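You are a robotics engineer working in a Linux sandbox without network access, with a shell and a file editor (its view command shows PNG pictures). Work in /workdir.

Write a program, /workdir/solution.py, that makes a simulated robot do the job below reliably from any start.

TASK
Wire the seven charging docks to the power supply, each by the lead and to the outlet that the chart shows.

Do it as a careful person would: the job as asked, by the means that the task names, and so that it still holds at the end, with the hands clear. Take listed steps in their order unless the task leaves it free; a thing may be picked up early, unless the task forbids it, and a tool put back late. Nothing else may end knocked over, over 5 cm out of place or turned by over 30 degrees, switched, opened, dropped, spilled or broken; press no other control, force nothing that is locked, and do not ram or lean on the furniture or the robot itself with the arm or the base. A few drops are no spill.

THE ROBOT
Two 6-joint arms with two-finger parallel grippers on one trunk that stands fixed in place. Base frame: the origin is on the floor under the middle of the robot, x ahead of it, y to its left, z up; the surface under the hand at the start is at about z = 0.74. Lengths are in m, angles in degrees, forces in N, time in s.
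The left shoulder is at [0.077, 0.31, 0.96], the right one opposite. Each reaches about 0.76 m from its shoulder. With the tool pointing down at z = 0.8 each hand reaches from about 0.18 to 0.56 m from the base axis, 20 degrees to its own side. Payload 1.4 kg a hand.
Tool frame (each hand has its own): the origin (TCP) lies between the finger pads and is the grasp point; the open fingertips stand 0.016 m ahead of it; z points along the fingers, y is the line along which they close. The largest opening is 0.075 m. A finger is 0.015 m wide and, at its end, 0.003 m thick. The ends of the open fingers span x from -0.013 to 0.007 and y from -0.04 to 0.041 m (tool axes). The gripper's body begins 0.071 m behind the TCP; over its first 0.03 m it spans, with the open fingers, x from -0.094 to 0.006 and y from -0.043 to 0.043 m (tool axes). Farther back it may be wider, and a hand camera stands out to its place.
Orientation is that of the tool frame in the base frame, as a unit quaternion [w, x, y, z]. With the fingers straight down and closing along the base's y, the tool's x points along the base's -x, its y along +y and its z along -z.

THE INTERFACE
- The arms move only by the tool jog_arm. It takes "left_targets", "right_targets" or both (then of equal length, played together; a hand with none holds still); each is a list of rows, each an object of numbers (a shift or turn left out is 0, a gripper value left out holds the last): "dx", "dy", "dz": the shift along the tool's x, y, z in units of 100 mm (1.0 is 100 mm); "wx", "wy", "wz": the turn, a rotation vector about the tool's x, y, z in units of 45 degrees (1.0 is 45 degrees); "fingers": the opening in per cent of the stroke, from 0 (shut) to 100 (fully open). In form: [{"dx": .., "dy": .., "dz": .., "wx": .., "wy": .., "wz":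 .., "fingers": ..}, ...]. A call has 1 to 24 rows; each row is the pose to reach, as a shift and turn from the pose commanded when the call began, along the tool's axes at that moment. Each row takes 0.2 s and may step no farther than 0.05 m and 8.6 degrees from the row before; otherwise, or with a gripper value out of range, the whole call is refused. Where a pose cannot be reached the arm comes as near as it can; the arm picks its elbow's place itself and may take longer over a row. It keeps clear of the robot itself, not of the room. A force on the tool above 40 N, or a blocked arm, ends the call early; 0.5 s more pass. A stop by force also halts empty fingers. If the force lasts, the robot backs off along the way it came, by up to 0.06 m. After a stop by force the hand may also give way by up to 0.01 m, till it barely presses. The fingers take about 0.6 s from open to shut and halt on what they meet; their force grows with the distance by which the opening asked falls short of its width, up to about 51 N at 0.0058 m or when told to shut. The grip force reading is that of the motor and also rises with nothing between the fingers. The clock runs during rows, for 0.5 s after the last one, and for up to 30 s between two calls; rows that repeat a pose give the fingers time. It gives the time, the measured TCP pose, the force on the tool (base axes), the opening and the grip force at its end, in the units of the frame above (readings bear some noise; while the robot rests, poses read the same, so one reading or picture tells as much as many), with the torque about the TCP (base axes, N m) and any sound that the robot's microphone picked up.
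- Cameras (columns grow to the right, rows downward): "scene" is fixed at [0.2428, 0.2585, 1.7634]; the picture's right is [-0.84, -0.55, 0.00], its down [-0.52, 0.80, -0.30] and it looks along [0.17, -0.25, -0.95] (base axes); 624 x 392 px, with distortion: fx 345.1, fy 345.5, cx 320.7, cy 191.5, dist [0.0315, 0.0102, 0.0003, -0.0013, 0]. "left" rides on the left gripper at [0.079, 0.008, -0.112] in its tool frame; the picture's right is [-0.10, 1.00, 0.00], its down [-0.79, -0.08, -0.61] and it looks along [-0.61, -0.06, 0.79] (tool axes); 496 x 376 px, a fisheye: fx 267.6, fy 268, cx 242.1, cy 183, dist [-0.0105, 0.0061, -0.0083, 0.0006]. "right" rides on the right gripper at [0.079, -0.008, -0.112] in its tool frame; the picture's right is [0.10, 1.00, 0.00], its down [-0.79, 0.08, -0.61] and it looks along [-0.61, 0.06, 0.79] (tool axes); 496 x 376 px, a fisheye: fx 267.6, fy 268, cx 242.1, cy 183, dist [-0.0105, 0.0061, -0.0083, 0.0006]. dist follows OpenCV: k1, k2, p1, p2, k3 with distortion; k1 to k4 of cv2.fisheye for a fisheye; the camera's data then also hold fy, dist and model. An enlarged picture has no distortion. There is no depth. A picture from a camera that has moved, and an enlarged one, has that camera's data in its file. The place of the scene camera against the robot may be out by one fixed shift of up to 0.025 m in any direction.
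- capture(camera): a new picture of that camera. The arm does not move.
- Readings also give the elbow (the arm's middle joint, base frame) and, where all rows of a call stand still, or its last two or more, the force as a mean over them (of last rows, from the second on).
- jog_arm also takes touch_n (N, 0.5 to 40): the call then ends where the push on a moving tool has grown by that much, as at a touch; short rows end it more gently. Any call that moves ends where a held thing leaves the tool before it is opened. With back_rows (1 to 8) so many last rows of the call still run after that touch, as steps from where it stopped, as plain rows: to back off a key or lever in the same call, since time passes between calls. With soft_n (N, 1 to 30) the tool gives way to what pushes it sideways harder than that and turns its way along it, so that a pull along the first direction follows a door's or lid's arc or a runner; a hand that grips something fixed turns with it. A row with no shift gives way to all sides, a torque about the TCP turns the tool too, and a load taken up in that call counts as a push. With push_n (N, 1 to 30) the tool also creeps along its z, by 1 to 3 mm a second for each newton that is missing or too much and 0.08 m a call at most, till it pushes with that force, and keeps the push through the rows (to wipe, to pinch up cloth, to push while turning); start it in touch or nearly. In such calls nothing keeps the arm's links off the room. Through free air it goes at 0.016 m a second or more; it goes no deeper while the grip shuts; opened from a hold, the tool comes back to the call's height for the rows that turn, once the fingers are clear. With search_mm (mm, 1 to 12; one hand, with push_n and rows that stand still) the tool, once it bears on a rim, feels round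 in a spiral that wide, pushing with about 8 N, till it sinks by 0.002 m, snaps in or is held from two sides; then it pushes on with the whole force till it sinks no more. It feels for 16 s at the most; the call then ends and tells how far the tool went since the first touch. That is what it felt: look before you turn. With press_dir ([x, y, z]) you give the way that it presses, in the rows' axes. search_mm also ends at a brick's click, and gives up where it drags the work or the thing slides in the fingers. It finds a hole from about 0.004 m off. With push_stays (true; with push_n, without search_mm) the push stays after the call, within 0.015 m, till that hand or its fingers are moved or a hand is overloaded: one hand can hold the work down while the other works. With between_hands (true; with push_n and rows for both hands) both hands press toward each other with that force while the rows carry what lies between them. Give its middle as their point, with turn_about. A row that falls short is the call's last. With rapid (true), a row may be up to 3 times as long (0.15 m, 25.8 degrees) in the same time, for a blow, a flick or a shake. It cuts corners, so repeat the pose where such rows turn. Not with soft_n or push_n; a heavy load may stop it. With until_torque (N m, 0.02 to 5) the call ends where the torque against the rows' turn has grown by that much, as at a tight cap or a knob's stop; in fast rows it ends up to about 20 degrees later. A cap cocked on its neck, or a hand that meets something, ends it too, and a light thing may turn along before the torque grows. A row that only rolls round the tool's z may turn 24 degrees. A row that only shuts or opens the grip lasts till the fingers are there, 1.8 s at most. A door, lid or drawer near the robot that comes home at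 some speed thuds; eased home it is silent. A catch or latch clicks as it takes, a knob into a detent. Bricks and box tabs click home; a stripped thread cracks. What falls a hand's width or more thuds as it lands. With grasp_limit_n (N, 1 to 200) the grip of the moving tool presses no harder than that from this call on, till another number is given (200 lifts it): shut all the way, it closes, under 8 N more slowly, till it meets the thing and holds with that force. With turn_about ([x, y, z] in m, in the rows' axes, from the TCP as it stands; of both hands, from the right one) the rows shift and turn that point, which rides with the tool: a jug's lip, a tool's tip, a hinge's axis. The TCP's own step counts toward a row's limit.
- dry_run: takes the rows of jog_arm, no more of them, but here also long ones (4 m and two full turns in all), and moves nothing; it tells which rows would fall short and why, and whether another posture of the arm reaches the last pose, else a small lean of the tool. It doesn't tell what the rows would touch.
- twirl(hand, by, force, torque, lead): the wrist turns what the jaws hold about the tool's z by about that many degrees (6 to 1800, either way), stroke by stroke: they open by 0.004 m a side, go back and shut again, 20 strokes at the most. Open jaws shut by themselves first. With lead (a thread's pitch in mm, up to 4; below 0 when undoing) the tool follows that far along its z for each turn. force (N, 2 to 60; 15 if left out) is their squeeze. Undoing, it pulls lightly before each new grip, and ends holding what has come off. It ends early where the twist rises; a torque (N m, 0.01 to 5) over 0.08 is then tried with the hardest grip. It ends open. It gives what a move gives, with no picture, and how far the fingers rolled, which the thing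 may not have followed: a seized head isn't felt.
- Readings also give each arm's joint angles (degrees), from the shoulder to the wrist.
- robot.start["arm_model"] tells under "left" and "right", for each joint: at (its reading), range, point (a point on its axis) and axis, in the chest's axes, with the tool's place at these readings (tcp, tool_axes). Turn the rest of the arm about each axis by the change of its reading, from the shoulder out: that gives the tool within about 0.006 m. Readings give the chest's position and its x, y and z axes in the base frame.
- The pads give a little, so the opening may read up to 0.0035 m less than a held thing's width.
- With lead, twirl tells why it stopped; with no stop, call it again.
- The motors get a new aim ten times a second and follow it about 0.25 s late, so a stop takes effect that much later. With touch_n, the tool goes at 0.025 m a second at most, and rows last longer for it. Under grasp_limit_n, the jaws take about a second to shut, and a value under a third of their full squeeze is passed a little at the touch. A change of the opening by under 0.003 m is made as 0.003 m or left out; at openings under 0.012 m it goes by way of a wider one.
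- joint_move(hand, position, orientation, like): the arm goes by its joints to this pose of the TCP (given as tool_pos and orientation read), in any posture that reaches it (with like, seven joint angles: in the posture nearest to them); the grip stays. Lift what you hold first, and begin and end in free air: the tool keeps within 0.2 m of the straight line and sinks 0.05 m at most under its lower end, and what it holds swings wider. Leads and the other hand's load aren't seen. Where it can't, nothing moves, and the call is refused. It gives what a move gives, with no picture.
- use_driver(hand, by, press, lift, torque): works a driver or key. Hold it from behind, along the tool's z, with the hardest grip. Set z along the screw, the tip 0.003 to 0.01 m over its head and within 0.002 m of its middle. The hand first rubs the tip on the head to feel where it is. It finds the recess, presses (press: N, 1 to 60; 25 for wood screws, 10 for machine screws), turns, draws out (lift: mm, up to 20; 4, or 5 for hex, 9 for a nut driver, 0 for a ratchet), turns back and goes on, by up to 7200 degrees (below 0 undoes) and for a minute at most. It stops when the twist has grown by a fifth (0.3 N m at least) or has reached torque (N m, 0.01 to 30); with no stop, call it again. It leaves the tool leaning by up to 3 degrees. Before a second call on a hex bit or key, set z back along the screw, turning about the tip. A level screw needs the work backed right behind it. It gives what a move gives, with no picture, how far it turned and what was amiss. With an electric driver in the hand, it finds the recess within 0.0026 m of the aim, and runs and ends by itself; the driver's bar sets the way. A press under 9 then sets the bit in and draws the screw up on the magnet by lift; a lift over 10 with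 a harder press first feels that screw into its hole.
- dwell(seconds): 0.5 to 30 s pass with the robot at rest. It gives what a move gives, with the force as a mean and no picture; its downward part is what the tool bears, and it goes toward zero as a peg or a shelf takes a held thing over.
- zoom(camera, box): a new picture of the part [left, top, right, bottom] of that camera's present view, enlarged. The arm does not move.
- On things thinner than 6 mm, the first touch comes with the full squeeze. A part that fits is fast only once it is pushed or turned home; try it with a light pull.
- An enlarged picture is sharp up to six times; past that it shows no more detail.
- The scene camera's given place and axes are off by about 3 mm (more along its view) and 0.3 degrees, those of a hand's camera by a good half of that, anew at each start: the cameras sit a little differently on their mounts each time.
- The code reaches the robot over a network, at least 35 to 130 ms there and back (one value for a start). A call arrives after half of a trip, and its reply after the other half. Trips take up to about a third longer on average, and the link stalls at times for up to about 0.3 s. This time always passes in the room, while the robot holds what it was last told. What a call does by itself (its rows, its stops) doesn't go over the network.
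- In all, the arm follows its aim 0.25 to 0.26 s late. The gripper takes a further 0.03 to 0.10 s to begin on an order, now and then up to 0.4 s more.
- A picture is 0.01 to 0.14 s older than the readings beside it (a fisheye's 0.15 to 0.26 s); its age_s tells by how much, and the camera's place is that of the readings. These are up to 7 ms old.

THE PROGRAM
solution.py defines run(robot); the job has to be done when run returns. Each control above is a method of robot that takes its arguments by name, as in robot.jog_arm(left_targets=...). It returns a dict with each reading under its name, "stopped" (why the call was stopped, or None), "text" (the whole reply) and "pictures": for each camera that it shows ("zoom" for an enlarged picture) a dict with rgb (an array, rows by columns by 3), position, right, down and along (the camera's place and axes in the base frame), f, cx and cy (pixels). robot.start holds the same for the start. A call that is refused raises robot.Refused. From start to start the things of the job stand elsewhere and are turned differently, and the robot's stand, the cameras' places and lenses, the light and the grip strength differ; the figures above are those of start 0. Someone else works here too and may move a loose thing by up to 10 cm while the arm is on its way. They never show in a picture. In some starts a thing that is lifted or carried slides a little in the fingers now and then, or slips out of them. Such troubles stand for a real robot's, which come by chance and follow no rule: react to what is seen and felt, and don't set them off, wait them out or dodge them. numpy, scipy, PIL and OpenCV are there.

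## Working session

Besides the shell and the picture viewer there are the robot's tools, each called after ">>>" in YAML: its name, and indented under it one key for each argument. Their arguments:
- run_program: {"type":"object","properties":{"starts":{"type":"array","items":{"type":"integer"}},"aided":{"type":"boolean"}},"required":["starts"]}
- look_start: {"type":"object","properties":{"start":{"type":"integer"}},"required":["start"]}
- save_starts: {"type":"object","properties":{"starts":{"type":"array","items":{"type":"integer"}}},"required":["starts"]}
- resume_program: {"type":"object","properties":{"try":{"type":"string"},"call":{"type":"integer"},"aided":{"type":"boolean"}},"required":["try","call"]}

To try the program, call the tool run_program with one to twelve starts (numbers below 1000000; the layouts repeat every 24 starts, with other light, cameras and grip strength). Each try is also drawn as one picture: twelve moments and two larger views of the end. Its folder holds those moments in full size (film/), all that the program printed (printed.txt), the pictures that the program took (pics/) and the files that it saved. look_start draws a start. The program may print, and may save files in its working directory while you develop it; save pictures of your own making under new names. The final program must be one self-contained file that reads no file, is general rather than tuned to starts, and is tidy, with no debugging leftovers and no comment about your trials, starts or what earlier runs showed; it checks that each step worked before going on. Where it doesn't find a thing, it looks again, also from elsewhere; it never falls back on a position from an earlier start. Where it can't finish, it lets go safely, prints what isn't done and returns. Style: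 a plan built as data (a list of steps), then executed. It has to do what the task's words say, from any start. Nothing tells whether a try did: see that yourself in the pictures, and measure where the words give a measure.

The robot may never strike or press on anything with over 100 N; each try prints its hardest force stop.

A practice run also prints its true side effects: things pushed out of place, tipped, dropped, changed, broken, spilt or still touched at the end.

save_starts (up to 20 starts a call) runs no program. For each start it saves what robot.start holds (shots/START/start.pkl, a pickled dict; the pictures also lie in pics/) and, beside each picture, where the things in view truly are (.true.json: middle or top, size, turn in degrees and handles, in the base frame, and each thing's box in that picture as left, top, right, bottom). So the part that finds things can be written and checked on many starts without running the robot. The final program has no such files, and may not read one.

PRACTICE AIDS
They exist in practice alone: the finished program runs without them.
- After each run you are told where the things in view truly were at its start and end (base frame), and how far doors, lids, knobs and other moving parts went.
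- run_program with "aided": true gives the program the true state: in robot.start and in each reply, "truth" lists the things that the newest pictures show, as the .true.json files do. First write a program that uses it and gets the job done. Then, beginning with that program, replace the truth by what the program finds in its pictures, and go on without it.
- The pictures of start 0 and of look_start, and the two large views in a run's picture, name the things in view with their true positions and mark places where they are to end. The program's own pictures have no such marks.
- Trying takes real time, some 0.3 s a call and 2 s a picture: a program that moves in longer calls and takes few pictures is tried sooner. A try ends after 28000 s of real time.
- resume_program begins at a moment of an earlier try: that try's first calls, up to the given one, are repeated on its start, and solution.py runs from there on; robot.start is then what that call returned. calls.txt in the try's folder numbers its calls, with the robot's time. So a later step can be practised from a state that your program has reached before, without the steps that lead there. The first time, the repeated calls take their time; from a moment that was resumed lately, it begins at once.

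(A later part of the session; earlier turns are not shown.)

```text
[c716 v139]   haul (-51.0 -6.1 83.9 h-18.4 p-1.0) strain 0.1 0.0136
[c717 v139]   haul (12.1 -0.4 83.9 h0.7 p-2.5) strain 0.2 0.0136
[c718 v139]   haul (12.2 2.6 60.4 h1.2 p-2.1) strain 0.1 0.0136
[c721 v141] held (16.9 -0.2 -14.4 h-0.8 p3.1) 0.86 heel [-14.22  -0.02  -1.69] expected [-14.36   0.12  -1.74] w 0.0136
[c721 v141] socket True [ 0.   -0.38  0.38] tip [-12.71   0.02  -1.  ] bias [-0.2   0.16 -0.4  -0.01 -0.13  0.  ] elbow 70
[c723 v141] near [-3.76  0.54  0.23]
[c724 v141] poke [ 7.02 -1.68 -1.98]
[c725 v141]   push (4, 4) [11.16 -0.16  1.25] 0.0136 
[c726 v141]   push (8, 11, 11) [16.24 -1.76  2.51] 0.0136 
[c727 v141]   push (11, 15, 18, 20, 20) [20.17 -4.06  4.05] 0.0136 
[c728 v141]   push (0, 0) [9.9  3.96 1.87] 0.0136 
[c729 v141]   stop: stopped in row 9 (right hand): the arm was blocked; the commanded pose is now the measured one
[c729 v141]   push (10, 18, 24, 28, 30) [20.59 -0.44  2.45] 0.0136 snap
[c733 v141] ===== check_all ()
[c744 v145] shortfalls {'battery dock': [-0.1, -0.0], 'mister dock': [0.2, 0.0], 'outlet 1': [0.1, 0.4], 'outlet 2': [-0.1, 0.1], 'outlet 3': [0.2, 0.1], 'outlet 4': [0.0, -0.1], 'outlet 5': [-0.2, 0.0], 'outlet 6': [-0.3, 0.1], 'outlet 7': [0.1, -0.1], 'pager dock': [-0.1], 'radio dock': [-0.1, -0.2], 'scanner dock': [0.4, 0.4], 'scrubber dock': [0.4, 0.4], 'torch dock': [0.0]} set()
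[c744 v145] ===== finish ()
14 of 14 plugs are seen to be fully in
real time 2345 in calls 2276

start 154: the program ran to its end; ended at 1276 s after 808 calls; force stops 0; side effects: none; picture: runs/027_start154/film.png
truly, at the start (base frame, m): red lead middle [0.258, 0.16, 0.743]; red plug middle [0.367, 0.203, 0.747], turned 100.0 degrees; red plug middle [0.375, 0.158, 0.747], turned 100.0 degrees; blue lead middle [0.333, 0.03, 0.743]; blue plug middle [0.441, 0.076, 0.747], turned 102.0 degrees; blue plug middle [0.45, 0.031, 0.747], turned 102.0 degrees; yellow lead middle [0.259, -0.001, 0.744]; yellow plug middle [0.376, -0.008, 0.748], turned 77.0 degrees; yellow plug middle [0.365, -0.051, 0.747], turned 77.0 degrees; green lead middle [0.341, -0.098, 0.743]; green plug middle [0.448, -0.046, 0.747], turned 98.0 degrees; green plug middle [0.454, -0.091, 0.747], turned 98.0 degrees; white lead middle [0.258, -0.204, 0.745]; white plug middle [0.372, -0.174, 0.747], turned 98.0 degrees; white plug middle [0.373, -0.212, 0.748], turned 92.0 degrees; orange lead middle [0.268, -0.222, 0.744]
truly, at the end (base frame, m): red lead middle [0.424, 0.068, 0.768]; red plug middle [0.556, 0.06, 0.819], turned 90.0 degrees; red plug middle [0.481, 0.0, 0.764], turned 90.0 degrees; blue lead middle [0.437, -0.143, 0.783]; blue plug middle [0.556, -0.12, 0.819], turned 90.0 degrees; blue plug middle [0.481, -0.079, 0.764], turned 88.0 degrees; yellow lead middle [0.425, -0.186, 0.768]; yellow plug middle [0.556, -0.21, 0.819], turned 90.0 degrees; yellow plug middle [0.481, -0.24, 0.764], turned 90.0 degrees; green lead middle [0.439, 0.073, 0.776]; green plug middle [0.481, -0.04, 0.764], turned 90.0 degrees; green plug middle [0.556,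 0.15, 0.819], turned 90.0 degrees; white lead middle [0.459, -0.132, 0.774]; white plug middle [0.481, -0.12, 0.764], turned 90.0 degrees; white plug middle [0.555, -0.031, 0.819], turned 93.0 degrees; orange lead middle [0.424, -0.313, 0.767]
0.0, 0.4], 'outlet 5': [-0.1, 0.0], 'outlet 6': [-0.0, 0.1], 'outlet 7': [-0.0, -0.1], 'pager dock': [-0.1], 'radio dock': [-0.2, 0.1], 'scanner dock': [0.6, 0.5], 'scrubber dock': [-0.2, -0.0], 'torch dock': [0.8]} set()
[c746 v136] ===== reseat ('outlet 3', np.float64(0.0012702735000087104))
[c754 v138] hover (-13.2 40.8 0.3 h0.9 p-0.9) 1.00 (-16.6 40.9 2.6 h0.7 p-3.1) 1.00 (-18.1 40.9 10.9 h-0.4 p0.9) 0.22
[c757 v138] down 5.2 [ 0.39 -2.42  0.66]
[c758 v138] grip 0.0133
[c759 v138]   push (4, 4) [13.77  1.35  2.12] 0.0133 
[c760 v138]   push (8, 11, 11) [16.8   3.93  2.92] 0.0133 
[c761 v138]   stop: stopped in row 5 (left hand): the arm was blocked; the commanded pose is now the measured one
[c761 v138]   push (11, 15, 18, 20, 20) [16.01  1.42  2.32] 0.0133 snap
[c775 v142] shortfalls {'battery dock': [-0.1, 0.1], 'mister dock': [0.4, 0.1], 'outlet 1': [0.1, 0.0], 'outlet 2': [-0.0, -0.0], 'outlet 3': [0.3, -0.3], 'outlet 4': [0.1, 0.6], 'outlet 5': [-0.1, 0.1], 'outlet 6': [0.2, 0.0], 'outlet 7': [-0.1, -0.1], 'pager dock': [-0.2], 'radio dock': [-0.1, 0.2], 'scanner dock': [0.9, 0.9], 'scrubber dock': [-0.1, 0.6], 'torch dock': [1.0]} set()
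[c775 v142] ===== reseat ('torch dock', np.float64(0.0009583327052088211))
[c783 v144] hover (62.7 270.9 54.1 h0.3 p-0.9) 1.00 (57.8 271.1 57.3 h0.1 p-3.9) 0.81 (58.3 270.5 66.3 h-2.0 p0.3) 0.29
[c786 v144] down 0.0 [ 1.15 -0.83  0.04]
[c787 v144] grip 0.0135
[c788 v144]   push (4, 4) [13.14  1.13  0.52] 0.0135 
[c789 v144]   stop: stopped in row 3 (left hand): the arm was blocked; the commanded pose is now the measured one
[c789 v144]   push (8, 11, 11) [12.6   0.78 -0.33] 0.0135 
[c791 v144]   stop: stopped in row 7 (left hand): the arm was blocked; the commanded pose is now the measured one
[c791 v144]   push (11, 15, 18, 20, 20) [13.33  1.47  0.33] 0.0135 
[c793 v144]   stop: stopped in row 9 (left hand): the arm was blocked; the commanded pose is now the measured one
[c793 v144]   push (12, 18, 23, 26, 26) [13.56  1.47  0.67] 0.0135 
[c807 v148] shortfalls {'battery dock': [-0.1, 0.1], 'mister dock': [0.4, 0.1], 'outlet 1': [0.1, 0.1], 'outlet 2': [-0.0, -0.0], 'outlet 3': [0.3, -0.3], 'outlet 4': [0.0, 0.7], 'outlet 5': [-0.1, 0.1], 'outlet 6': [0.2, 0.0], 'outlet 7': [-0.1, -0.1], 'pager dock': [-0.2], 'radio dock': [-0.1, 0.1], 'scanner dock': [0.8, 0.8], 'scrubber dock': [-0.1, 0.6], 'torch dock': [0.8]} set()
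[c807 v148] ===== finish ()
14 of 14 plugs are seen to be fully in
real time 2524 in calls 2454

start 155: the program ran to its end; ended at 1341 s after 872 calls; force stops 0; side effects: none; picture: runs/027_start155/film.png
truly, at the start (base frame, m): red lead middle [0.405, 0.141, 0.743]; red plug middle [0.509, 0.2, 0.747], turned 108.0 degrees; red plug middle [0.519, 0.154, 0.747], turned 110.0 degrees; blue lead middle [0.302, 0.125, 0.744]; blue plug middle [0.415, 0.154, 0.748], turned 89.0 degrees; blue plug middle [0.419, 0.108, 0.748], turned 93.0 degrees; yellow lead middle [0.289, 0.001, 0.744]; yellow plug middle [0.402, 0.033, 0.747], turned 94.0 degrees; yellow plug middle [0.406, -0.013, 0.747], turned 95.0 degrees; green lead middle [0.355, 0.024, 0.743]; green plug middle [0.47, 0.05, 0.747], turned 91.0 degrees; green plug middle [0.471, 0.004, 0.747], turned 91.0 degrees; white lead middle [0.285, -0.166, 0.743]; white plug middle [0.396, -0.126, 0.747], turned 99.0 degrees; white plug middle [0.403, -0.171, 0.747], turned 99.0 degrees; orange lead middle [0.284, -0.321, 0.743]
truly, at the end (base frame, m): red lead middle [0.425, 0.12, 0.767]; red plug middle [0.556, 0.11, 0.819], turned 90.0 degrees; red plug middle [0.481, 0.05, 0.764], turned 90.0 degrees; blue lead middle [0.418, -0.045, 0.776]; blue plug middle [0.556, -0.07, 0.819], turned -93.0 degrees; blue plug middle [0.481, -0.03, 0.764], turned 90.0 degrees; yellow lead middle [0.424, -0.137, 0.769]; yellow plug middle [0.556, -0.16, 0.819], turned 90.0 degrees; yellow plug middle [0.481, -0.19, 0.764], turned 90.0 degrees; green lead middle [0.422, 0.123, 0.769]; green plug middle [0.556, 0.2, 0.819], turned 90.0 degrees; green plug middle [0.481, 0.01, 0.764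], turned 90.0 degrees; white lead middle [0.433, 0.014, 0.775]; white plug middle [0.481, -0.07, 0.764], turned 90.0 degrees; white plug middle [0.556, 0.02, 0.819], turned 91.0 degrees; orange lead middle [0.424, -0.265, 0.767]
   haul (18.5 -0.6 58.9 h-0.4 p-3.4) strain 0.3 0.0134
[c820 v155] held (10.9 0.3 -11.6 h-0.3 p18.8) 0.85 heel [-9.31 -0.31 -2.34] expected [-8.37 -0.31 -2.45] w 0.0134
[c820 v155] TROUBLE the blue plug has shifted in the fingers
[c825 v155] ===== wire ('blue', 'outlet 3', 'scrubber dock')
[c825 v155] ===== connect ('scrubber dock',)
[c828 v156] shortfalls {'outlet 1': [0.0], 'outlet 2': [-0.1], 'outlet 3': [-0.0], 'outlet 4': [-0.1], 'outlet 5': [0.1], 'radio dock': [-0.0], 'scanner dock': [0.2], 'scrubber dock': []} {'scrubber dock'}
[c831 v157] survey right 0 blue(-121.7 -1.3 -19.3 h-2.4 p-7.1)
[c833 v158] crossing 0
[c833 v158] choice insert right 0.11 (-118.3 -4.0 -20.0 h-2.7 p-1.3) 1 place (-118.3 -4.0 -20.0 h-2.7 p-1.3) hold (14.0 0.0 -14.5 h0.0 p0.0)
[c836 v159] hover (-118.7 -3.2 -19.0 h-2.9 p0.5) 1.00 (-122.2 -3.4 -16.4 h-2.7 p-2.1) 1.00 (-129.4 -3.9 -11.6 h-1.7 p-5.4) 0.61 (-119.4 -3.3 -18.5 h-2.8 p0.1) 1.00
[c839 v159] down -1.8 [-2.29 -1.73 -1.79]
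[c840 v159] grip 0.0134
[c842 v160] held (17.6 0.3 -12.1 h-0.4 p2.5) 0.82 heel [-14.95  -0.37  -4.05] expected [-12.02   0.    -3.79] w 0.0134
[c842 v160] fit True draped False
[c843 v160]   haul (-178.3 -2.1 80.8 h-2.8 p-1.2) strain 0.3 0.0134
[c844 v160]   haul (-115.6 -2.8 80.3 h-1.8 p-1.8) strain 0.3 0.0134
[c845 v160]   haul (-52.0 -1.4 80.7 h-0.9 p-1.9) strain 0.2 0.0134
[c846 v160]   haul (11.1 -0.4 82.3 h0.3 p-2.5) strain 0.2 0.0134
[c847 v160]   haul (12.6 0.2 57.1 h0.8 p-2.7) strain 0.2 0.0134
[c850 v162] held (17.5 0.3 -12.1 h-0.2 p2.8) 0.82 heel [-14.88  -0.35  -4.04] expected [-14.95  -0.37  -4.06] w 0.0134
[c850 v162] socket True [ 0.   -0.47  0.07] tip [-13.47   0.09   1.09] bias [-0.07  0.12 -0.38 -0.18  0.04  0.04] elbow 74
[c853 v162] near [-7.33 -0.6  -0.58]
[c854 v162] poke [ 5.62 -0.26 -0.93]
[c855 v162]   push (4, 4) [ 8.04 -0.14 -0.12] 0.0134 
[c856 v162]   push (8, 11, 11) [12.77 -0.96  1.04] 0.0134 
[c857 v162]   push (11, 15, 18, 20, 20) [21.3  -1.72  2.54] 0.0134 snap
[c861 v162] ===== check_all ()
[c871 v166] shortfalls {'battery dock': [0.0, -0.0], 'mister dock': [0.2, 0.0], 'outlet 1': [0.0, 0.0], 'outlet 2': [-0.0, -0.1], 'outlet 3': [0.0, -0.0], 'outlet 4': [-0.1, 0.1], 'outlet 5': [0.2, 0.1], 'outlet 6': [-0.5, 0.1], 'outlet 7': [0.1, -0.1], 'pager dock': [0.1], 'radio dock': [-0.0, -0.1], 'scanner dock': [0.5, 0.4], 'scrubber dock': [-0.0, 0.2], 'torch dock': [0.0]} set()
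[c871 v166] ===== finish ()
14 of 14 plugs are seen to be fully in
real time 2592 in calls 2511

start 156: the program ran to its end; ended at 2022 s after 1390 calls; force stops 0; side effects: none; picture: runs/027_start156/film.png
truly, at the start (base frame, m): red lead middle [0.393, 0.223, 0.743]; red plug middle [0.486, 0.259, 0.747], turned 125.0 degrees; red plug middle [0.512, 0.221, 0.747], turned 125.0 degrees; blue lead middle [0.281, 0.196, 0.743]; blue plug middle [0.397, 0.178, 0.747], turned 70.0 degrees; blue plug middle [0.382, 0.134, 0.747], turned 70.0 degrees; yellow lead middle [0.281, 0.078, 0.743]; yellow plug middle [0.397, 0.095, 0.747], turned 87.0 degrees; yellow plug middle [0.394, 0.049, 0.747], turned 87.0 degrees; green lead middle [0.347, 0.02, 0.743]; green plug middle [0.466, 0.003, 0.747], turned 54.0 degrees; green plug middle [0.439, -0.034, 0.747], turned 53.0 degrees; white lead middle [0.279, -0.092, 0.743]; white plug middle [0.396, -0.095, 0.747], turned 77.0 degrees; white plug middle [0.386, -0.14, 0.747], turned 77.0 degrees; orange lead middle [0.311, -0.22, 0.743]
truly, at the end (base frame, m): red lead middle [0.446, 0.188, 0.767]; red plug middle [0.556, 0.16, 0.819], turned 90.0 degrees; red plug middle [0.481, 0.1, 0.764], turned 90.0 degrees; blue lead middle [0.433, -0.04, 0.771]; blue plug middle [0.556, -0.02, 0.819], turned 90.0 degrees; blue plug middle [0.481, 0.02, 0.764], turned 90.0 degrees; yellow lead middle [0.451, -0.07, 0.779]; yellow plug middle [0.481, -0.14, 0.764], turned 89.0 degrees; yellow plug middle [0.555, -0.109, 0.818], turned 88.0 degrees; green lead middle [0.442, 0.176, 0.779]; green plug middle [0.481, 0.06, 0.764], turned 89.0 degrees; green plug middle [0.556, 0.25, 0.819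], turned 90.0 degrees; white lead middle [0.425, 0.064, 0.774]; white plug middle [0.48, -0.019, 0.764], turned 88.0 degrees; white plug middle [0.556, 0.07, 0.819], turned -91.0 degrees; orange lead middle [0.423, -0.216, 0.768]
 crossing 135
[c1327 v278] crossing 145
[c1327 v278] choice move right 1.93 (-178.9 -256.9 -17.6 h-0.8 p-1.4) 2 place (-178.9 -256.9 -17.6 h-0.8 p-1.4) hold (13.4 0.0 -10.9 h0.0 p18.0)
[c1330 v279] hover (-179.0 -255.2 -18.2 h-0.4 p-1.1) 1.00 (-181.8 -255.4 -14.7 h-0.1 p-5.0) 1.00 (-186.6 -256.3 -8.1 h-0.2 p-6.4) 0.39 (-178.6 -255.2 -18.7 h-0.4 p-0.4) 1.00
[c1333 v279] down 1.1 [-0.54  0.76  1.09]
[c1334 v279] grip 0.0136
[c1336 v280] held (15.6 0.8 -10.9 h-0.1 p17.6) 0.18 heel [-13.98  -0.86  -1.77] expected [-12.35   0.    -1.43] w 0.0136
[c1336 v280] TROUBLE the purple plug sits badly in the fingers
[c1341 v280] ===== wire ('purple', 'outlet 5', 'battery dock')
[c1341 v280] ===== connect ('outlet 5',)
[c1343 v281] survey right -282 purple(-206.0 -253.2 -17.5 h-1.1 p-0.2) purple(-207.6 -309.2 -17.8 h0.0 p-0.8)
[c1345 v282] crossing 145
[c1345 v282] choice move right 2.15 (-204.8 -310.5 -17.5 h-6.0 p0.5) 1 place (-204.8 -310.5 -17.5 h-6.0 p0.5) hold (8.2 0.0 -12.1 h0.0 p27.0)
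[c1348 v283] hover (-206.3 -308.7 -18.0 h-5.4 p0.8) 0.71 (-208.9 -309.1 -11.6 h-5.6 p0.6) 0.46 (-212.3 -309.4 -5.6 h-5.8 p0.6) 0.43 (-202.3 -309.2 -17.8 h-5.7 p-0.5) 0.52
[c1353 v283] down 0.9 [-1.   0.3  0.9]
[c1354 v283] grip 0.0136
[c1356 v284] held (9.2 -0.4 -12.7 h0.1 p26.1) 0.28 heel [-7.61  0.39 -0.96] expected [-7.87  0.   -1.08] w 0.0136
[c1356 v284] TROUBLE the purple plug sits badly in the fingers
[c1357 v284]   stop: out of reach, approached as far as the arm can: row 4 (row 4: the arm would meet the robot's body; short by 0.006 m and 4.0 degrees)
right joints allo
[c1361 v284] ===== reseat ('outlet 6', np.float64(0.000676144170125452))
[c1370 v286] hover (-12.1 -80.2 1.2 h0.5 p-0.0) 1.00 (-14.9 -80.1 3.2 h0.3 p-1.9) 1.00 (-18.3 -80.2 10.3 h-0.7 p0.5) 0.30
[c1374 v286] down 8.2 [ 5.6  -5.11  0.62]
[c1375 v286] grip 0.014
[c1376 v286]   push (4, 4) [14.02  0.25  3.31] 0.0136 
[c1389 v290] shortfalls {'battery dock': [], 'mister dock': [0.9, 1.3], 'outlet 1': [0.8, 0.5], 'outlet 2': [0.1, 0.2], 'outlet 3': [-0.2, -0.1], 'outlet 4': [-0.0, 0.2], 'outlet 5': [], 'outlet 6': [0.4, 0.7], 'outlet 7': [-0.1, -0.0], 'pager dock': [0.0], 'radio dock': [-0.3, -0.2], 'scanner dock': [0.6, 0.1], 'scrubber dock': [0.0, 0.1], 'torch dock': [0.2]} {'battery dock', 'outlet 5'}
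[c1389 v290] ===== finish ()
not done: no purple plug is seen to be fully in outlet 5
not done: no purple plug is seen to be fully in battery dock
12 of 14 plugs are seen to be fully in
real time 3657 in calls 3502

start 159: the program ran to its end; ended at 1111 s after 752 calls; force stops 0; side effects: none; picture: runs/027_start159/film.png
truly, at the start (base frame, m): red lead middle [0.273, 0.183, 0.743]; red plug middle [0.351, 0.27, 0.747], turned 126.0 degrees; red plug middle [0.379, 0.233, 0.747], turned 126.0 degrees; blue lead middle [0.395, 0.216, 0.744]; blue plug middle [0.503, 0.259, 0.747], turned 101.0 degrees; blue plug middle [0.511, 0.213, 0.747], turned 101.0 degrees; yellow lead middle [0.305, 0.046, 0.743]; yellow plug middle [0.401, 0.113, 0.747], turned 114.0 degrees; yellow plug middle [0.419, 0.071, 0.747], turned 114.0 degrees; green lead middle [0.299, -0.029, 0.743]; green plug middle [0.407, 0.018, 0.747], turned 102.0 degrees; green plug middle [0.417, -0.027, 0.747], turned 102.0 degrees; white lead middle [0.328, -0.094, 0.743]; white plug middle [0.442, -0.066, 0.747], turned 93.0 degrees; white plug middle [0.444, -0.112, 0.747], turned 93.0 degrees; orange lead middle [0.253, -0.158, 0.743]
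truly, at the end (base frame, m): red lead middle [0.423, 0.169, 0.769]; red plug middle [0.556, 0.16, 0.819], turned 90.0 degrees; red plug middle [0.481, 0.1, 0.764], turned 90.0 degrees; blue lead middle [0.42, -0.011, 0.775]; blue plug middle [0.481, 0.02, 0.764], turned -91.0 degrees; blue plug middle [0.556, -0.02, 0.819], turned -90.0 degrees; yellow lead middle [0.442, -0.077, 0.772]; yellow plug middle [0.481, -0.14, 0.764], turned 90.0 degrees; yellow plug middle [0.556, -0.11, 0.819], turned 90.0 degrees; green lead middle [0.436, 0.174, 0.777]; green plug middle [0.481, 0.06, 0.764], turned 90.0 degrees; green plug middle [0.556, 0.25, 0.819], turned 90.0 degrees; white lead middle [0.432, 0.064, 0.775]; white plug middle [0.481, -0.02, 0.764], turned 90.0 degrees; white plug middle [0.556, 0.07, 0.819], turned 90.0 degrees; orange lead middle [0.424, -0.215, 0.768]
vey right -30 blue(-106.8 -23.2 -18.3 h-84.8 p-0.6)
[c698 v129] crossing 0
[c698 v129] choice insert left 0.17 (-104.1 -25.9 -19.1 h-85.1 p-1.4) 1 place (-104.1 -25.9 -19.1 h-85.1 p-1.4) hold (10.8 0.0 -15.7 h0.0 p-6.0)
[c702 v130] hover (-106.5 -27.7 -17.3 h-85.4 p1.7) 1.00 (-106.5 -23.9 -15.1 h-85.6 p-0.6) 0.94 (-106.5 -17.8 -11.3 h-86.0 p-4.3) 0.72 (-106.5 -27.2 -17.1 h-85.4 p1.6) 0.98
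[c706 v130] down 2.3 [ 2.26 -0.15  1.67]
[c707 v130] grip 0.0012
[c707 v130] TROUBLE the fingers missed the blue plug
[c711 v130] ===== wire ('blue', 'outlet 3', 'scrubber dock')
[c711 v130] ===== connect ('scrubber dock',)
[c714 v131] survey right -23 blue(-121.8 -62.9 -18.8 h-90.8 p-0.3)
[c716 v132] crossing 0
[c716 v132] choice insert left 0.06 (-121.2 -60.6 -19.4 h-90.9 p-0.3) 1 place (-121.2 -60.6 -19.4 h-90.9 p-0.3) hold (11.2 0.0 -12.2 h0.0 p-6.0)
[c720 v133] hover (-123.0 -65.6 -15.9 h-91.1 p1.8) 1.00 (-122.8 -63.3 -14.6 h-91.2 p0.6) 1.00 (-121.8 -63.6 -9.5 h-90.1 p0.5) 0.32 (-122.9 -64.6 -15.3 h-91.1 p1.4) 1.00
[c722 v133] down 0.3 [-1.13  2.41  0.32]
[c723 v133] grip 0.0134
[c725 v134] held (11.2 0.3 -13.0 h0.9 p-5.5) 0.94 heel [-8.03 -0.2  -4.68] expected [-7.81  0.   -4.24] w 0.0134
[c725 v134] fit True draped False
[c726 v134]   haul (-123.1 -9.2 80.8 h-91.0 p6.4) strain 0.2 0.0134
[c727 v134]   haul (-51.4 -7.2 82.4 h-46.0 p5.6) strain 0.4 0.0134
[c728 v134]   haul (18.3 -2.0 83.1 h-1.1 p5.5) strain 0.3 0.0134
[c729 v134]   haul (18.1 0.1 57.6 h-0.6 p5.6) strain 0.1 0.0134
[c732 v136] held (10.6 0.3 -12.7 h0.4 p-5.7) 0.91 heel [-7.4  -0.28 -4.94] expected [-8.03 -0.21 -4.68] w 0.0134
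[c732 v136] socket True [0.   0.64 1.4 ] tip [-14.27  -1.5   -1.5 ] bias [-0.06 -0.02 -0.26 -0.28  0.13 -0.14] elbow 64
[c734 v136] near [-3.19  0.13  0.12]
[c735 v136] poke [ 4.96  2.01 -2.35]
[c736 v136]   push (4, 4) [7.5  0.69 1.23] 0.0134 
[c737 v136]   push (8, 11, 11) [12.73  1.54  2.35] 0.0134 
[c738 v136]   push (11, 15, 18, 20, 20) [20.52  3.3   3.61] 0.0134 snap
[c742 v136] ===== check_all ()
[c751 v140] shortfalls {'battery dock': [-0.2, -0.1], 'mister dock': [0.2, 0.0], 'outlet 1': [0.2, 0.5], 'outlet 2': [-0.1, 0.1], 'outlet 3': [-0.1, -0.1], 'outlet 4': [0.0, 0.1], 'outlet 5': [-0.1, 0.1], 'outlet 6': [-0.2, 0.1], 'outlet 7': [0.0, -0.0], 'pager dock': [0.0], 'radio dock': [-0.4, -0.3], 'scanner dock': [0.2, 0.5], 'scrubber dock': [0.2, 0.1], 'torch dock': [0.1]} set()
[c751 v140] ===== finish ()
14 of 14 plugs are seen to be fully in
real time 2294 in calls 2221

start 160: the program ran to its end; ended at 1103 s after 738 calls; force stops 0; side effects: none; picture: runs/027_start160/film.png
truly, at the start (base frame, m): red lead middle [0.399, 0.104, 0.744]; red plug middle [0.505, 0.149, 0.747], turned 102.0 degrees; red plug middle [0.515, 0.104, 0.747], turned 102.0 degrees; blue lead middle [0.274, 0.101, 0.743]; blue plug middle [0.39, 0.087, 0.747], turned 72.0 degrees; blue plug middle [0.376, 0.045, 0.747], turned 74.0 degrees; yellow lead middle [0.327, 0.012, 0.743]; yellow plug middle [0.443, 0.027, 0.747], turned 88.0 degrees; yellow plug middle [0.44, -0.018, 0.747], turned 86.0 degrees; green lead middle [0.313, -0.165, 0.743]; green plug middle [0.41, -0.1, 0.747], turned 113.0 degrees; green plug middle [0.428, -0.142, 0.747], turned 113.0 degrees; white lead middle [0.267, -0.24, 0.743]; white plug middle [0.373, -0.189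, 0.747], turned 105.0 degrees; white plug middle [0.384, -0.233, 0.747], turned 105.0 degrees; orange lead middle [0.265, -0.334, 0.743]
truly, at the end (base frame, m): red lead middle [0.419, 0.063, 0.769]; red plug middle [0.556, 0.06, 0.819], turned 90.0 degrees; red plug middle [0.481, 0.0, 0.764], turned 90.0 degrees; blue lead middle [0.435, -0.144, 0.777]; blue plug middle [0.556, -0.12, 0.819], turned 90.0 degrees; blue plug middle [0.481, -0.08, 0.764], turned 90.0 degrees; yellow lead middle [0.438, -0.18, 0.772]; yellow plug middle [0.481, -0.24, 0.764], turned 90.0 degrees; yellow plug middle [0.556, -0.21, 0.819], turned 90.0 degrees; green lead middle [0.437, 0.074, 0.778]; green plug middle [0.481, -0.04, 0.764], turned 90.0 degrees; green plug middle [0.556, 0.15, 0.819], turned 90.0 degrees; white lead middle [0.436, -0.035, 0.769]; white plug middle [0.481, -0.12, 0.764], turned 90.0 degrees; white plug middle [0.556, -0.03, 0.819], turned 90.0 degrees; orange lead middle [0.424, -0.315, 0.767]
0.15 -0.44]
[c689 v128]   push (4, 4) [ 6.7  -0.46  0.36] 0.0132 
[c690 v128]   push (8, 11, 11) [11.21 -0.55  1.34] 0.0132 
[c691 v128]   stop: stopped in row 5 (right hand): the arm was blocked; the commanded pose is now the measured one
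[c691 v128]   push (11, 15, 18, 20, 20) [12.53 -0.25  1.44] 0.0132 
[c693 v128]   stop: stopped in row 9 (right hand): the arm was blocked; the commanded pose is now the measured one
[c693 v128]   push (12, 18, 23, 26, 26) [16.43 -0.35  1.37] 0.0132 snap
[c697 v128] ===== connect ('scrubber dock',)
[c699 v129] survey right -30 blue(-109.5 -60.3 -18.9 h-67.9 p0.5)
[c701 v130] crossing 0
[c701 v130] choice insert right 0.12 (-107.8 -59.2 -19.8 h-67.4 p-1.6) 1 place (-107.8 -59.2 -19.8 h-67.4 p-1.6) hold (9.0 0.0 -14.5 h0.0 p0.0)
[c704 v131] hover (-107.8 -62.4 -18.0 h-67.2 p0.8) 1.00 (-109.1 -59.6 -15.7 h-67.2 p-1.4) 1.00 (-111.5 -54.0 -11.3 h-67.0 p-5.4) 0.70 (-108.0 -62.0 -17.6 h-67.2 p0.6) 1.00
[c706 v131] down 0.3 [-0.02  0.57  0.35]
[c707 v131] grip 0.0135
[c709 v132] held (9.5 0.0 -14.2 h1.2 p-1.1) 0.83 heel [-6.63  0.1  -2.83] expected [-6.4   0.   -1.89] w 0.0135
[c709 v132] fit True draped False
[c710 v132]   haul (-128.6 -17.1 83.2 h-67.3 p1.4) strain 0.5 0.0135
[c711 v132]   haul (-78.3 -12.6 83.1 h-45.4 p1.3) strain 0.0 0.0135
[c712 v132]   haul (-30.7 -7.1 83.3 h-23.3 p0.9) strain 0.3 0.0135
[c713 v132]   haul (20.2 0.5 84.0 h-1.3 p1.1) strain 0.4 0.0135
[c714 v132]   haul (20.4 0.2 60.2 h-0.9 p1.6) strain 0.1 0.0135
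[c717 v134] held (9.0 -0.0 -13.9 h0.6 p-1.6) 0.86 heel [-6.07  0.09 -3.09] expected [-6.63  0.1  -2.83] w 0.0135
[c717 v134] socket True [ 0.   -0.12  0.09] tip [-15.05   0.11  -1.25] bias [-0.1   0.1  -0.49 -0.06 -0.02 -0.05] elbow 86
[c718 v134] near [-2.16 -0.41  0.55]
[c719 v134] poke [ 4.36 -0.59 -0.22]
[c720 v134]   push (4, 4) [ 6.19 -0.73  0.63] 0.0135 
[c721 v134]   push (8, 11, 11) [10.99 -1.18  1.68] 0.0135 
[c722 v134]   push (11, 15, 18, 20, 20) [19.07 -1.77  3.31] 0.0135 snap
[c726 v134] ===== check_all ()
[c737 v138] shortfalls {'battery dock': [0.2, 0.1], 'mister dock': [0.0, 0.1], 'outlet 1': [0.2, 0.1], 'outlet 2': [-0.1, 0.0], 'outlet 3': [-0.1, -0.0], 'outlet 4': [0.0, -0.1], 'outlet 5': [-0.1, -0.0], 'outlet 6': [-0.1, 0.0], 'outlet 7': [-0.1, -0.1], 'pager dock': [-0.0], 'radio dock': [-0.2, -0.2], 'scanner dock': [1.1, 0.4], 'scrubber dock': [0.1, 0.1], 'torch dock': [0.9]} set()
[c737 v138] ===== finish ()
14 of 14 plugs are seen to be fully in
real time 2224 in calls 2151

start 162: the program ran to its end; ended at 1077 s after 703 calls; force stops 0; side effects: none; picture: runs/027_start162/film.png
truly, at the start (base frame, m): red lead middle [0.399, 0.259, 0.743]; red plug middle [0.515, 0.268, 0.747], turned 83.0 degrees; red plug middle [0.51, 0.223, 0.747], turned 83.0 degrees; blue lead middle [0.27, 0.151, 0.743]; blue plug middle [0.385, 0.177, 0.747], turned 92.0 degrees; blue plug middle [0.386, 0.132, 0.747], turned 92.0 degrees; yellow lead middle [0.366, 0.105, 0.743]; yellow plug middle [0.466, 0.166, 0.747], turned 79.0 degrees; yellow plug middle [0.457, 0.12, 0.747], turned 79.0 degrees; green lead middle [0.315, 0.004, 0.743]; green plug middle [0.432, -0.001, 0.747], turned 77.0 degrees; green plug middle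 [0.421, -0.045, 0.747], turned 77.0 degrees; white lead middle [0.325, -0.091, 0.743]; white plug middle [0.442, -0.09, 0.747], turned 79.0 degrees; white plug middle [0.434, -0.135, 0.747], turned 79.0 degrees; orange lead middle [0.429, -0.257, 0.743]
truly, at the end (base frame, m): red lead middle [0.423, 0.168, 0.768]; red plug middle [0.556, 0.16, 0.819], turned 90.0 degrees; red plug middle [0.481, 0.1, 0.764], turned 90.0 degrees; blue lead middle [0.422, -0.036, 0.77]; blue plug middle [0.481, 0.02, 0.764], turned 90.0 degrees; blue plug middle [0.556, -0.02, 0.819], turned 90.0 degrees; yellow lead middle [0.422, -0.144, 0.774]; yellow plug middle [0.556, -0.11, 0.819], turned 90.0 degrees; yellow plug middle [0.481, -0.14, 0.764], turned 90.0 degrees; green lead middle [0.435, 0.174, 0.777]; green plug middle [0.481, 0.06, 0.764], turned 90.0 degrees; green plug middle [0.556, 0.25, 0.819], turned 90.0 degrees; white lead middle [0.433, 0.063, 0.773]; white plug middle [0.481, -0.02, 0.764], turned 91.0 degrees; white plug middle [0.556, 0.07, 0.819], turned 90.0 degrees; orange lead middle [0.423, -0.206, 0.769]
 
[c650 v124]   stop: stopped in row 5 (left hand): the arm was blocked; the commanded pose is now the measured one
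[c650 v124]   push (11, 15, 18, 20, 20) [14.59  0.37  0.7 ] 0.013 snap
[c654 v124] ===== connect ('scrubber dock',)
[c658 v125] survey right -30 blue(-137.0 -101.4 -18.7 h-42.0 p-2.7)
[c660 v126] crossing 0
[c660 v126] choice insert right 0.06 (-136.0 -104.7 -19.9 h-42.6 p-1.3) 1 place (-136.0 -104.7 -19.9 h-42.6 p-1.3) hold (11.0 0.0 -11.0 h0.0 p0.0)
[c663 v127] hover (-134.0 -104.6 -17.7 h-42.1 p1.0) 1.00 (-136.2 -102.8 -15.8 h-42.0 p-1.0) 1.00 (-140.6 -99.2 -11.8 h-41.8 p-4.7) 0.74 (-134.6 -104.0 -17.1 h-42.1 p0.5) 1.00
[c668 v127] down 1.2 [1.53 2.74 1.23]
[c669 v127] grip 0.0134
[c671 v128] held (9.6 -0.0 -12.0 h-0.4 p-0.1) 0.91 heel [-6.83 -0.01 -4.83] expected [-8.72  0.   -4.55] w 0.0134
[c671 v128] fit True draped False
[c672 v128]   haul (-168.4 -62.6 81.6 h-42.1 p1.0) strain 0.2 0.0134
[c673 v128]   haul (-104.1 -41.4 81.9 h-28.0 p0.9) strain 0.0 0.0134
[c674 v128]   haul (-41.4 -20.4 82.6 h-13.9 p0.6) strain 0.1 0.0134
[c675 v128]   haul (17.1 -1.3 81.9 h0.5 p-0.1) strain 0.3 0.0134
[c676 v128]   haul (20.6 0.6 56.5 h0.5 p0.2) strain 0.0 0.0134
[c679 v130] held (8.7 -0.1 -11.5 h-0.4 p-0.3) 0.89 heel [-5.92  0.08 -5.36] expected [-6.83 -0.01 -4.83] w 0.0134
[c679 v130] socket True [-0.   -0.42  1.01] tip [-14.56   0.41  -0.66] bias [-0.03  0.25 -0.52  0.05  0.04  0.08] elbow 73
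[c681 v130] near [-6.67 -0.24 -0.57]
[c682 v130] poke [ 5.61 -0.61 -1.03]
[c683 v130]   push (4, 4) [ 8.01 -0.34  0.79] 0.0134 
[c684 v130]   push (8, 11, 11) [12.87 -2.14  2.05] 0.0134 
[c685 v130]   stop: stopped in row 5 (right hand): the arm was blocked; the commanded pose is now the measured one
[c685 v130]   push (11, 15, 18, 20, 20) [13.46  0.03  1.56] 0.0134 
[c687 v130]   stop: stopped in row 8 (right hand): the arm was blocked; the commanded pose is now the measured one
[c687 v130]   push (12, 18, 23, 26, 26) [17.15 -0.11  1.67] 0.0134 snap
[c691 v130] ===== check_all ()
[c702 v134] shortfalls {'battery dock': [-0.3, -0.1], 'mister dock': [0.1, 0.1], 'outlet 1': [0.1, 0.1], 'outlet 2': [-0.0, -0.0], 'outlet 3': [0.0, 0.0], 'outlet 4': [-0.1, -0.3], 'outlet 5': [-0.0, 0.1], 'outlet 6': [0.1, 0.1], 'outlet 7': [0.0, -0.2], 'pager dock': [-0.0], 'radio dock': [-0.3, -0.2], 'scanner dock': [0.5, 0.2], 'scrubber dock': [-0.0, 0.1], 'torch dock': [0.1]} set()
[c702 v134] ===== finish ()
14 of 14 plugs are seen to be fully in
real time 2246 in calls 2179

start 164: the program ran to its end; ended at 1104 s after 739 calls; force stops 0; side effects: none; picture: runs/027_start164/film.png
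truly, at the start (base frame, m): red lead middle [0.411, 0.076, 0.743]; red plug middle [0.519, 0.114, 0.747], turned 104.0 degrees; red plug middle [0.53, 0.069, 0.747], turned 104.0 degrees; blue lead middle [0.265, 0.03, 0.743]; blue plug middle [0.382, 0.037, 0.747], turned 82.0 degrees; blue plug middle [0.376, -0.008, 0.747], turned 82.0 degrees; yellow lead middle [0.293, -0.104, 0.743]; yellow plug middle [0.404, -0.064, 0.747], turned 98.0 degrees; yellow plug middle [0.41, -0.11, 0.747], turned 98.0 degrees; green lead middle [0.31, -0.18, 0.743]; green plug middle [0.425, -0.153, 0.747], turned 92.0 degrees; green plug middle [0.426, -0.199, 0.747], turned 92.0 degrees; white lead middle [0.271, -0.288, 0.745]; white plug middle [0.381, -0.247, 0.747], turned 101.0 degrees; white plug middle [0.387, -0.29, 0.748], turned 95.0 degrees; orange lead middle [0.312, -0.329, 0.743]
truly, at the end (base frame, m): red lead middle [0.428, 0.025, 0.768]; red plug middle [0.556, 0.01, 0.819], turned 90.0 degrees; red plug middle [0.481, -0.05, 0.764], turned 90.0 degrees; blue lead middle [0.438, -0.192, 0.773]; blue plug middle [0.556, -0.17, 0.819], turned 90.0 degrees; blue plug middle [0.481, -0.13, 0.764], turned 89.0 degrees; yellow lead middle [0.427, -0.232, 0.768]; yellow plug middle [0.556, -0.26, 0.819], turned 90.0 degrees; yellow plug middle [0.481, -0.29, 0.764], turned 90.0 degrees; green lead middle [0.436, 0.024, 0.777]; green plug middle [0.481, -0.09, 0.764], turned 89.0 degrees; green plug middle [0.556, 0.1, 0.819], turned 90.0 degrees; white lead middle [0.436, -0.084, 0.769]; white plug middle [0.481, -0.17, 0.764], turned 89.0 degrees; white plug middle [0.556, -0.08, 0.819], turned 90.0 degrees; orange lead middle [0.424, -0.366, 0.766]
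134
[c680 v124]   haul (18.7 0.7 54.9 h0.5 p-1.5) strain 0.5 0.0134
[c683 v126] held (11.0 -0.2 -8.9 h-0.2 p1.5) 0.88 heel [-8.41  0.13 -7.7 ] expected [-8.8   0.11 -7.5 ] w 0.0134
[c683 v126] socket True [-0.   -0.66 -0.22] tip [-14.51   0.58   0.38] bias [-0.06  0.29 -0.62 -0.06  0.01  0.08] elbow 96
[c686 v126] near [-3.81 -0.08  0.47]
[c687 v126] poke [ 4.4  -0.32 -0.78]
[c688 v126]   push (4, 4) [ 6.3  -0.48  0.23] 0.0134 
[c689 v126]   push (8, 11, 11) [10.83 -1.93  1.58] 0.0134 
[c690 v126]   stop: stopped in row 5 (right hand): the arm was blocked; the commanded pose is now the measured one
[c690 v126]   push (11, 15, 18, 20, 20) [11.22 -0.59  1.26] 0.0134 
[c692 v126]   stop: stopped in row 9 (right hand): the arm was blocked; the commanded pose is now the measured one
[c692 v126]   push (12, 18, 23, 26, 26) [15.47 -0.68  1.45] 0.0134 snap
[c696 v126] ===== check_all ()
[c707 v130] shortfalls {'battery dock': [0.1, 0.0], 'mister dock': [0.1, -0.1], 'outlet 1': [0.1, 0.1], 'outlet 2': [-0.1, -0.1], 'outlet 3': [0.1, 0.1], 'outlet 4': [0.0, 0.5], 'outlet 5': [1.3, 1.5], 'outlet 6': [-0.2, 0.2], 'outlet 7': [-0.1, -0.2], 'pager dock': [-0.0], 'radio dock': [-0.1, -0.0], 'scanner dock': [0.7, 0.3], 'scrubber dock': [-0.3, -0.1], 'torch dock': [0.0]} set()
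[c707 v130] ===== reseat ('outlet 5', np.float64(0.001303044249160841))
[c714 v132] hover (-14.1 -40.5 -0.2 h1.7 p1.2) 0.94 (-18.8 -40.8 3.0 h1.9 p-2.0) 0.95 (-14.5 -39.9 11.6 h0.8 p-0.7) 0.37
[c717 v132] down 1.1 [1.4  1.71 1.06]
[c718 v132] grip 0.0131
[c719 v132]   push (4, 4) [10.84  0.58  1.56] 0.0131 
[c720 v132]   push (8, 11, 11) [13.2  -1.21  2.95] 0.0131 
[c721 v132]   stop: stopped in row 5 (right hand): the arm was blocked; the commanded pose is now the measured one
[c721 v132]   push (11, 15, 18, 20, 20) [12.67  0.17  2.3 ] 0.0131 
[c723 v132]   stop: stopped in row 9 (right hand): the arm was blocked; the commanded pose is now the measured one
[c723 v132]   push (12, 18, 23, 26, 26) [12.87 -0.17  3.1 ] 0.0131 
[c738 v136] shortfalls {'battery dock': [0.1, 0.1], 'mister dock': [-0.0, -0.1], 'outlet 1': [0.2, 0.1], 'outlet 2': [-0.1, -0.2], 'outlet 3': [0.0, 0.0], 'outlet 4': [0.0, 0.4], 'outlet 5': [0.1, 0.2], 'outlet 6': [-0.1, 0.2], 'outlet 7': [-0.1, -0.2], 'pager dock': [-0.1], 'radio dock': [-0.2, 0.1], 'scanner dock': [0.9, 0.3], 'scrubber dock': [-0.2, -0.2], 'torch dock': [0.1]} set()
[c738 v136] ===== finish ()
14 of 14 plugs are seen to be fully in
real time 2342 in calls 2278

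start 165: the program ran to its end; ended at 1247 s after 865 calls; force stops 0; side effects: none; picture: runs/027_start165/film.png
truly, at the start (base frame, m): red lead middle [0.291, 0.261, 0.743]; red plug middle [0.4, 0.304, 0.747], turned 100.0 degrees; red plug middle [0.408, 0.258, 0.747], turned 100.0 degrees; blue lead middle [0.3, 0.182, 0.743]; blue plug middle [0.416, 0.203, 0.747], turned 89.0 degrees; blue plug middle [0.415, 0.157, 0.747], turned 89.0 degrees; yellow lead middle [0.275, 0.058, 0.743]; yellow plug middle [0.389, 0.084, 0.747], turned 92.0 degrees; yellow plug middle [0.391, 0.038, 0.747], turned 92.0 degrees; green lead middle [0.343, -0.012, 0.743]; green plug middle [0.458, 0.009, 0.747], turned 89.0 degrees; green plug middle [0.458, -0.037, 0.747], turned 89.0 degrees; white lead middle [0.258, -0.13, 0.743]; white plug middle [0.364, -0.08, 0.747], turned 104.0 degrees; white plug middle [0.375, -0.124, 0.747], turned 104.0 degrees; orange lead middle [0.343, -0.156, 0.748]
truly, at the end (base frame, m): red lead middle [0.423, 0.167, 0.768]; red plug middle [0.556, 0.16, 0.819], turned 90.0 degrees; red plug middle [0.481, 0.1, 0.764], turned 90.0 degrees; blue lead middle [0.427, -0.041, 0.776]; blue plug middle [0.556, -0.02, 0.819], turned -91.0 degrees; blue plug middle [0.481, 0.02, 0.764], turned 90.0 degrees; yellow lead middle [0.423, -0.092, 0.768]; yellow plug middle [0.556, -0.11, 0.819], turned 90.0 degrees; yellow plug middle [0.481, -0.14, 0.764], turned 90.0 degrees; green lead middle [0.436, 0.174, 0.777]; green plug middle [0.481, 0.06, 0.764], turned 90.0 degrees; green plug middle [0.556, 0.25, 0.819], turned 90.0 degrees; white lead middle [0.434, 0.065, 0.774]; white plug middle [0.481, -0.02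, 0.764], turned 90.0 degrees; white plug middle [0.556, 0.07, 0.819], turned 90.0 degrees; orange lead middle [0.422, -0.215, 0.768]
.89 -1.67]
[c814 v184]   push (4, 4) [6.66 0.59 0.82] 0.0135 
[c815 v184]   push (8, 11, 11) [11.95  1.4   1.63] 0.0135 
[c816 v184]   stop: stopped in row 5 (left hand): the arm was blocked; the commanded pose is now the measured one
[c816 v184]   push (11, 15, 18, 20, 20) [11.77  0.46  1.43] 0.0135 
[c818 v184]   stop: stopped in row 9 (left hand): the arm was blocked; the commanded pose is now the measured one
[c818 v184]   push (12, 18, 23, 26, 26) [16.38  0.48  1.86] 0.0135 snap
[c822 v184] ===== connect ('scrubber dock',)
[c826 v185] survey right -30 blue(-139.5 -21.2 -19.5 h-8.8 p-6.6)
[c828 v186] crossing 0
[c828 v186] choice insert right 0.05 (-136.1 -23.8 -20.0 h-9.8 p-2.8) 1 place (-136.1 -23.8 -20.0 h-9.8 p-2.8) hold (14.2 0.0 -12.5 h0.0 p-6.0)
[c831 v187] hover (-138.5 -22.6 -18.8 h-10.1 p0.8) 1.00 (-141.9 -22.3 -16.7 h-9.9 p-1.4) 1.00 (-147.2 -22.9 -9.3 h-10.3 p-1.9) 0.29 (-139.2 -22.5 -18.3 h-10.1 p0.6) 1.00
[c833 v187] down 1.5 [2.04 0.42 1.46]
[c834 v187] grip 0.0135
[c836 v188] held (16.6 0.1 -12.3 h0.9 p-4.4) 1.0 heel [-13.41   0.15  -5.58] expected [-8.46  0.   -4.11] w 0.0135
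[c836 v188] fit True draped False
[c837 v188]   haul (-144.0 -19.8 80.5 h-10.4 p6.7) strain 0.1 0.0135
[c838 v188]   haul (-92.1 -13.1 80.9 h-7.4 p6.2) strain 0.0 0.0135
[c839 v188]   haul (-39.8 -7.1 82.1 h-3.9 p5.2) strain 0.3 0.0135
[c840 v188]   haul (12.5 0.9 81.8 h-0.8 p4.4) strain 0.7 0.0135
[c841 v188]   haul (12.3 -0.9 55.1 h-0.8 p4.1) strain 0.5 0.0135
[c844 v190] held (16.5 -0.1 -12.3 h0.4 p-4.4) 0.89 heel [-13.27   0.15  -5.64] expected [-13.41   0.14  -5.58] w 0.0135
[c844 v190] socket True [ 0.   -0.74  0.71] tip [-13.62   0.66   0.29] bias [-0.03 -0.08  0.03 -0.43  0.18 -0.05] elbow 75
[c846 v190] near [-3.72  0.23  0.33]
[c847 v190] poke [ 4.69 -1.22 -1.95]
[c848 v190]   push (4, 4) [ 8.81 -0.6   1.98] 0.0135 
[c849 v190]   push (8, 11, 11) [11.05 -1.4   2.96] 0.0135 
[c850 v190]   push (11, 15, 18, 20, 20) [21.97 -2.17  3.32] 0.0135 snap
[c854 v190] ===== check_all ()
[c864 v194] shortfalls {'battery dock': [0.0, -0.1], 'mister dock': [0.4, 0.1], 'outlet 1': [0.2, 0.2], 'outlet 2': [-0.1, 0.0], 'outlet 3': [-0.1, 0.1], 'outlet 4': [-0.1, -0.0], 'outlet 5': [-0.0, -0.1], 'outlet 6': [-0.3, -0.0], 'outlet 7': [0.2, -0.0], 'pager dock': [0.1], 'radio dock': [-0.1, -0.2], 'scanner dock': [0.5, 0.1], 'scrubber dock': [-0.0, 0.6], 'torch dock': [-0.0]} set()
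[c864 v194] ===== finish ()
14 of 14 plugs are seen to be fully in
real time 2497 in calls 2416

start 181: the program ran to its end; ended at 1576 s after 1013 calls; force stops 0; side effects: none; picture: runs/027_start181/film.png
truly, at the start (base frame, m): red lead middle [0.262, 0.175, 0.744]; red plug middle [0.367, 0.234, 0.747], turned 107.0 degrees; red plug middle [0.374, 0.19, 0.747], turned 109.0 degrees; blue lead middle [0.369, 0.21, 0.745]; blue plug middle [0.483, 0.188, 0.747], turned 68.0 degrees; blue plug middle [0.465, 0.146, 0.747], turned 68.0 degrees; yellow lead middle [0.293, 0.113, 0.746]; yellow plug middle [0.394, 0.068, 0.748], turned -108.0 degrees; yellow plug middle [0.37, 0.028, 0.747], turned -140.0 degrees; green lead middle [0.346, 0.03, 0.743]; green plug middle [0.461, 0.007, 0.747], turned 68.0 degrees; green plug middle [0.443, -0.036, 0.747], turned 67.0 degrees; white lead middle [0.34, -0.077, 0.743]; white plug middle [0.457, -0.093, 0.747], turned 71.0 degrees; white plug middle [0.442, -0.136, 0.747], turned 71.0 degrees; orange lead middle [0.317, -0.215, 0.743]
truly, at the end (base frame, m): red lead middle [0.424, 0.121, 0.768]; red plug middle [0.556, 0.11, 0.818], turned 89.0 degrees; red plug middle [0.48, 0.051, 0.764], turned 88.0 degrees; blue lead middle [0.452, -0.097, 0.78]; blue plug middle [0.481, -0.03, 0.764], turned -90.0 degrees; blue plug middle [0.556, -0.07, 0.819], turned -90.0 degrees; yellow lead middle [0.423, -0.152, 0.77]; yellow plug middle [0.481, -0.19, 0.764], turned 90.0 degrees; yellow plug middle [0.556, -0.16, 0.819], turned 90.0 degrees; green lead middle [0.449, 0.123, 0.776]; green plug middle [0.556, 0.2, 0.819], turned 90.0 degrees; green plug middle [0.48, 0.011,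 0.764], turned 87.0 degrees; white lead middle [0.434, 0.015, 0.773]; white plug middle [0.481, -0.07, 0.764], turned 89.0 degrees; white plug middle [0.556, 0.02, 0.819], turned 90.0 degrees; orange lead middle [0.424, -0.265, 0.767]
ear [-1.84  0.42  0.59]
[c945 v174] poke [ 5.54 -0.3   0.25]
[c946 v174]   push (4, 4) [7.82 0.19 0.63] 0.0134 
[c947 v174]   push (8, 11, 11) [11.6   0.25  1.53] 0.0134 
[c948 v174]   push (11, 15, 18, 20, 20) [17.33 -0.29  2.39] 0.0134 
[c949 v174]   stop: stopped in row 8 (right hand): the arm was blocked; the commanded pose is now the measured one
[c949 v174]   push (12, 18, 23, 26, 26) [16.27 -0.31  1.39] 0.0134 snap
[c953 v174] ===== check_all ()
[c964 v178] shortfalls {'battery dock': [-0.1, -0.1], 'mister dock': [0.2, 0.1], 'outlet 1': [0.2, 0.1], 'outlet 2': [-0.2, -0.0], 'outlet 3': [-0.2, -0.0], 'outlet 4': [-0.0, -0.3], 'outlet 5': [0.9, 0.6], 'outlet 6': [0.1, 0.0], 'outlet 7': [-0.0, -0.1], 'pager dock': [-0.1], 'radio dock': [1.0, 1.0], 'scanner dock': [-0.0, 0.4], 'scrubber dock': [0.5, 0.2], 'torch dock': [0.0]} set()
[c964 v178] ===== reseat ('outlet 5', np.float64(0.0006373829722926341))
[c972 v180] hover (-10.3 -39.8 1.5 h-0.2 p2.3) 0.92 (-14.5 -39.6 4.3 h-0.7 p-0.5) 0.92 (-15.1 -39.8 11.3 h0.0 p-0.0) 0.41
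[c976 v180] down 0.3 [-0.38  0.94  0.29]
[c977 v180] grip 0.0133
[c978 v180]   push (4, 4) [15.32  0.15  3.39] 0.0133 
[c982 v180] ===== reseat ('radio dock', np.float64(0.0010095524772235284))
[c989 v182] hover (60.4 181.2 54.0 h-2.1 p0.4) 1.00 (56.1 181.3 57.0 h-2.0 p-2.6) 0.93 (57.0 182.7 66.4 h1.2 p0.6) 0.36
[c991 v182] down -1.6 [-1.82 -0.64 -1.58]
[c992 v182] grip 0.0134
[c993 v182]   push (4, 4) [11.26  0.74  0.47] 0.0134 
[c994 v182]   stop: stopped in row 3 (left hand): the arm was blocked; the commanded pose is now the measured one
[c994 v182]   push (8, 11, 11) [11.06  0.41 -0.34] 0.0134 
[c996 v182]   stop: stopped in row 7 (left hand): the arm was blocked; the commanded pose is now the measured one
[c996 v182]   push (11, 15, 18, 20, 20) [12.31  0.74  0.64] 0.0134 
[c998 v182]   stop: stopped in row 9 (left hand): the arm was blocked; the commanded pose is now the measured one
[c998 v182]   push (12, 18, 23, 26, 26) [13.13  0.89  1.  ] 0.0134 
[c1012 v186] shortfalls {'battery dock': [-0.1, 0.1], 'mister dock': [0.1, 0.4], 'outlet 1': [0.2, 0.4], 'outlet 2': [-0.1, 0.1], 'outlet 3': [-0.2, -0.1], 'outlet 4': [-0.2, -0.1], 'outlet 5': [0.1, 0.1], 'outlet 6': [0.1, -0.2], 'outlet 7': [-0.1, 0.1], 'pager dock': [-0.1], 'radio dock': [0.0, 0.2], 'scanner dock': [-0.2, 0.1], 'scrubber dock': [-0.1, 0.2], 'torch dock': [0.1]} set()
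[c1012 v186] ===== finish ()
14 of 14 plugs are seen to be fully in
real time 3298 in calls 3200
```

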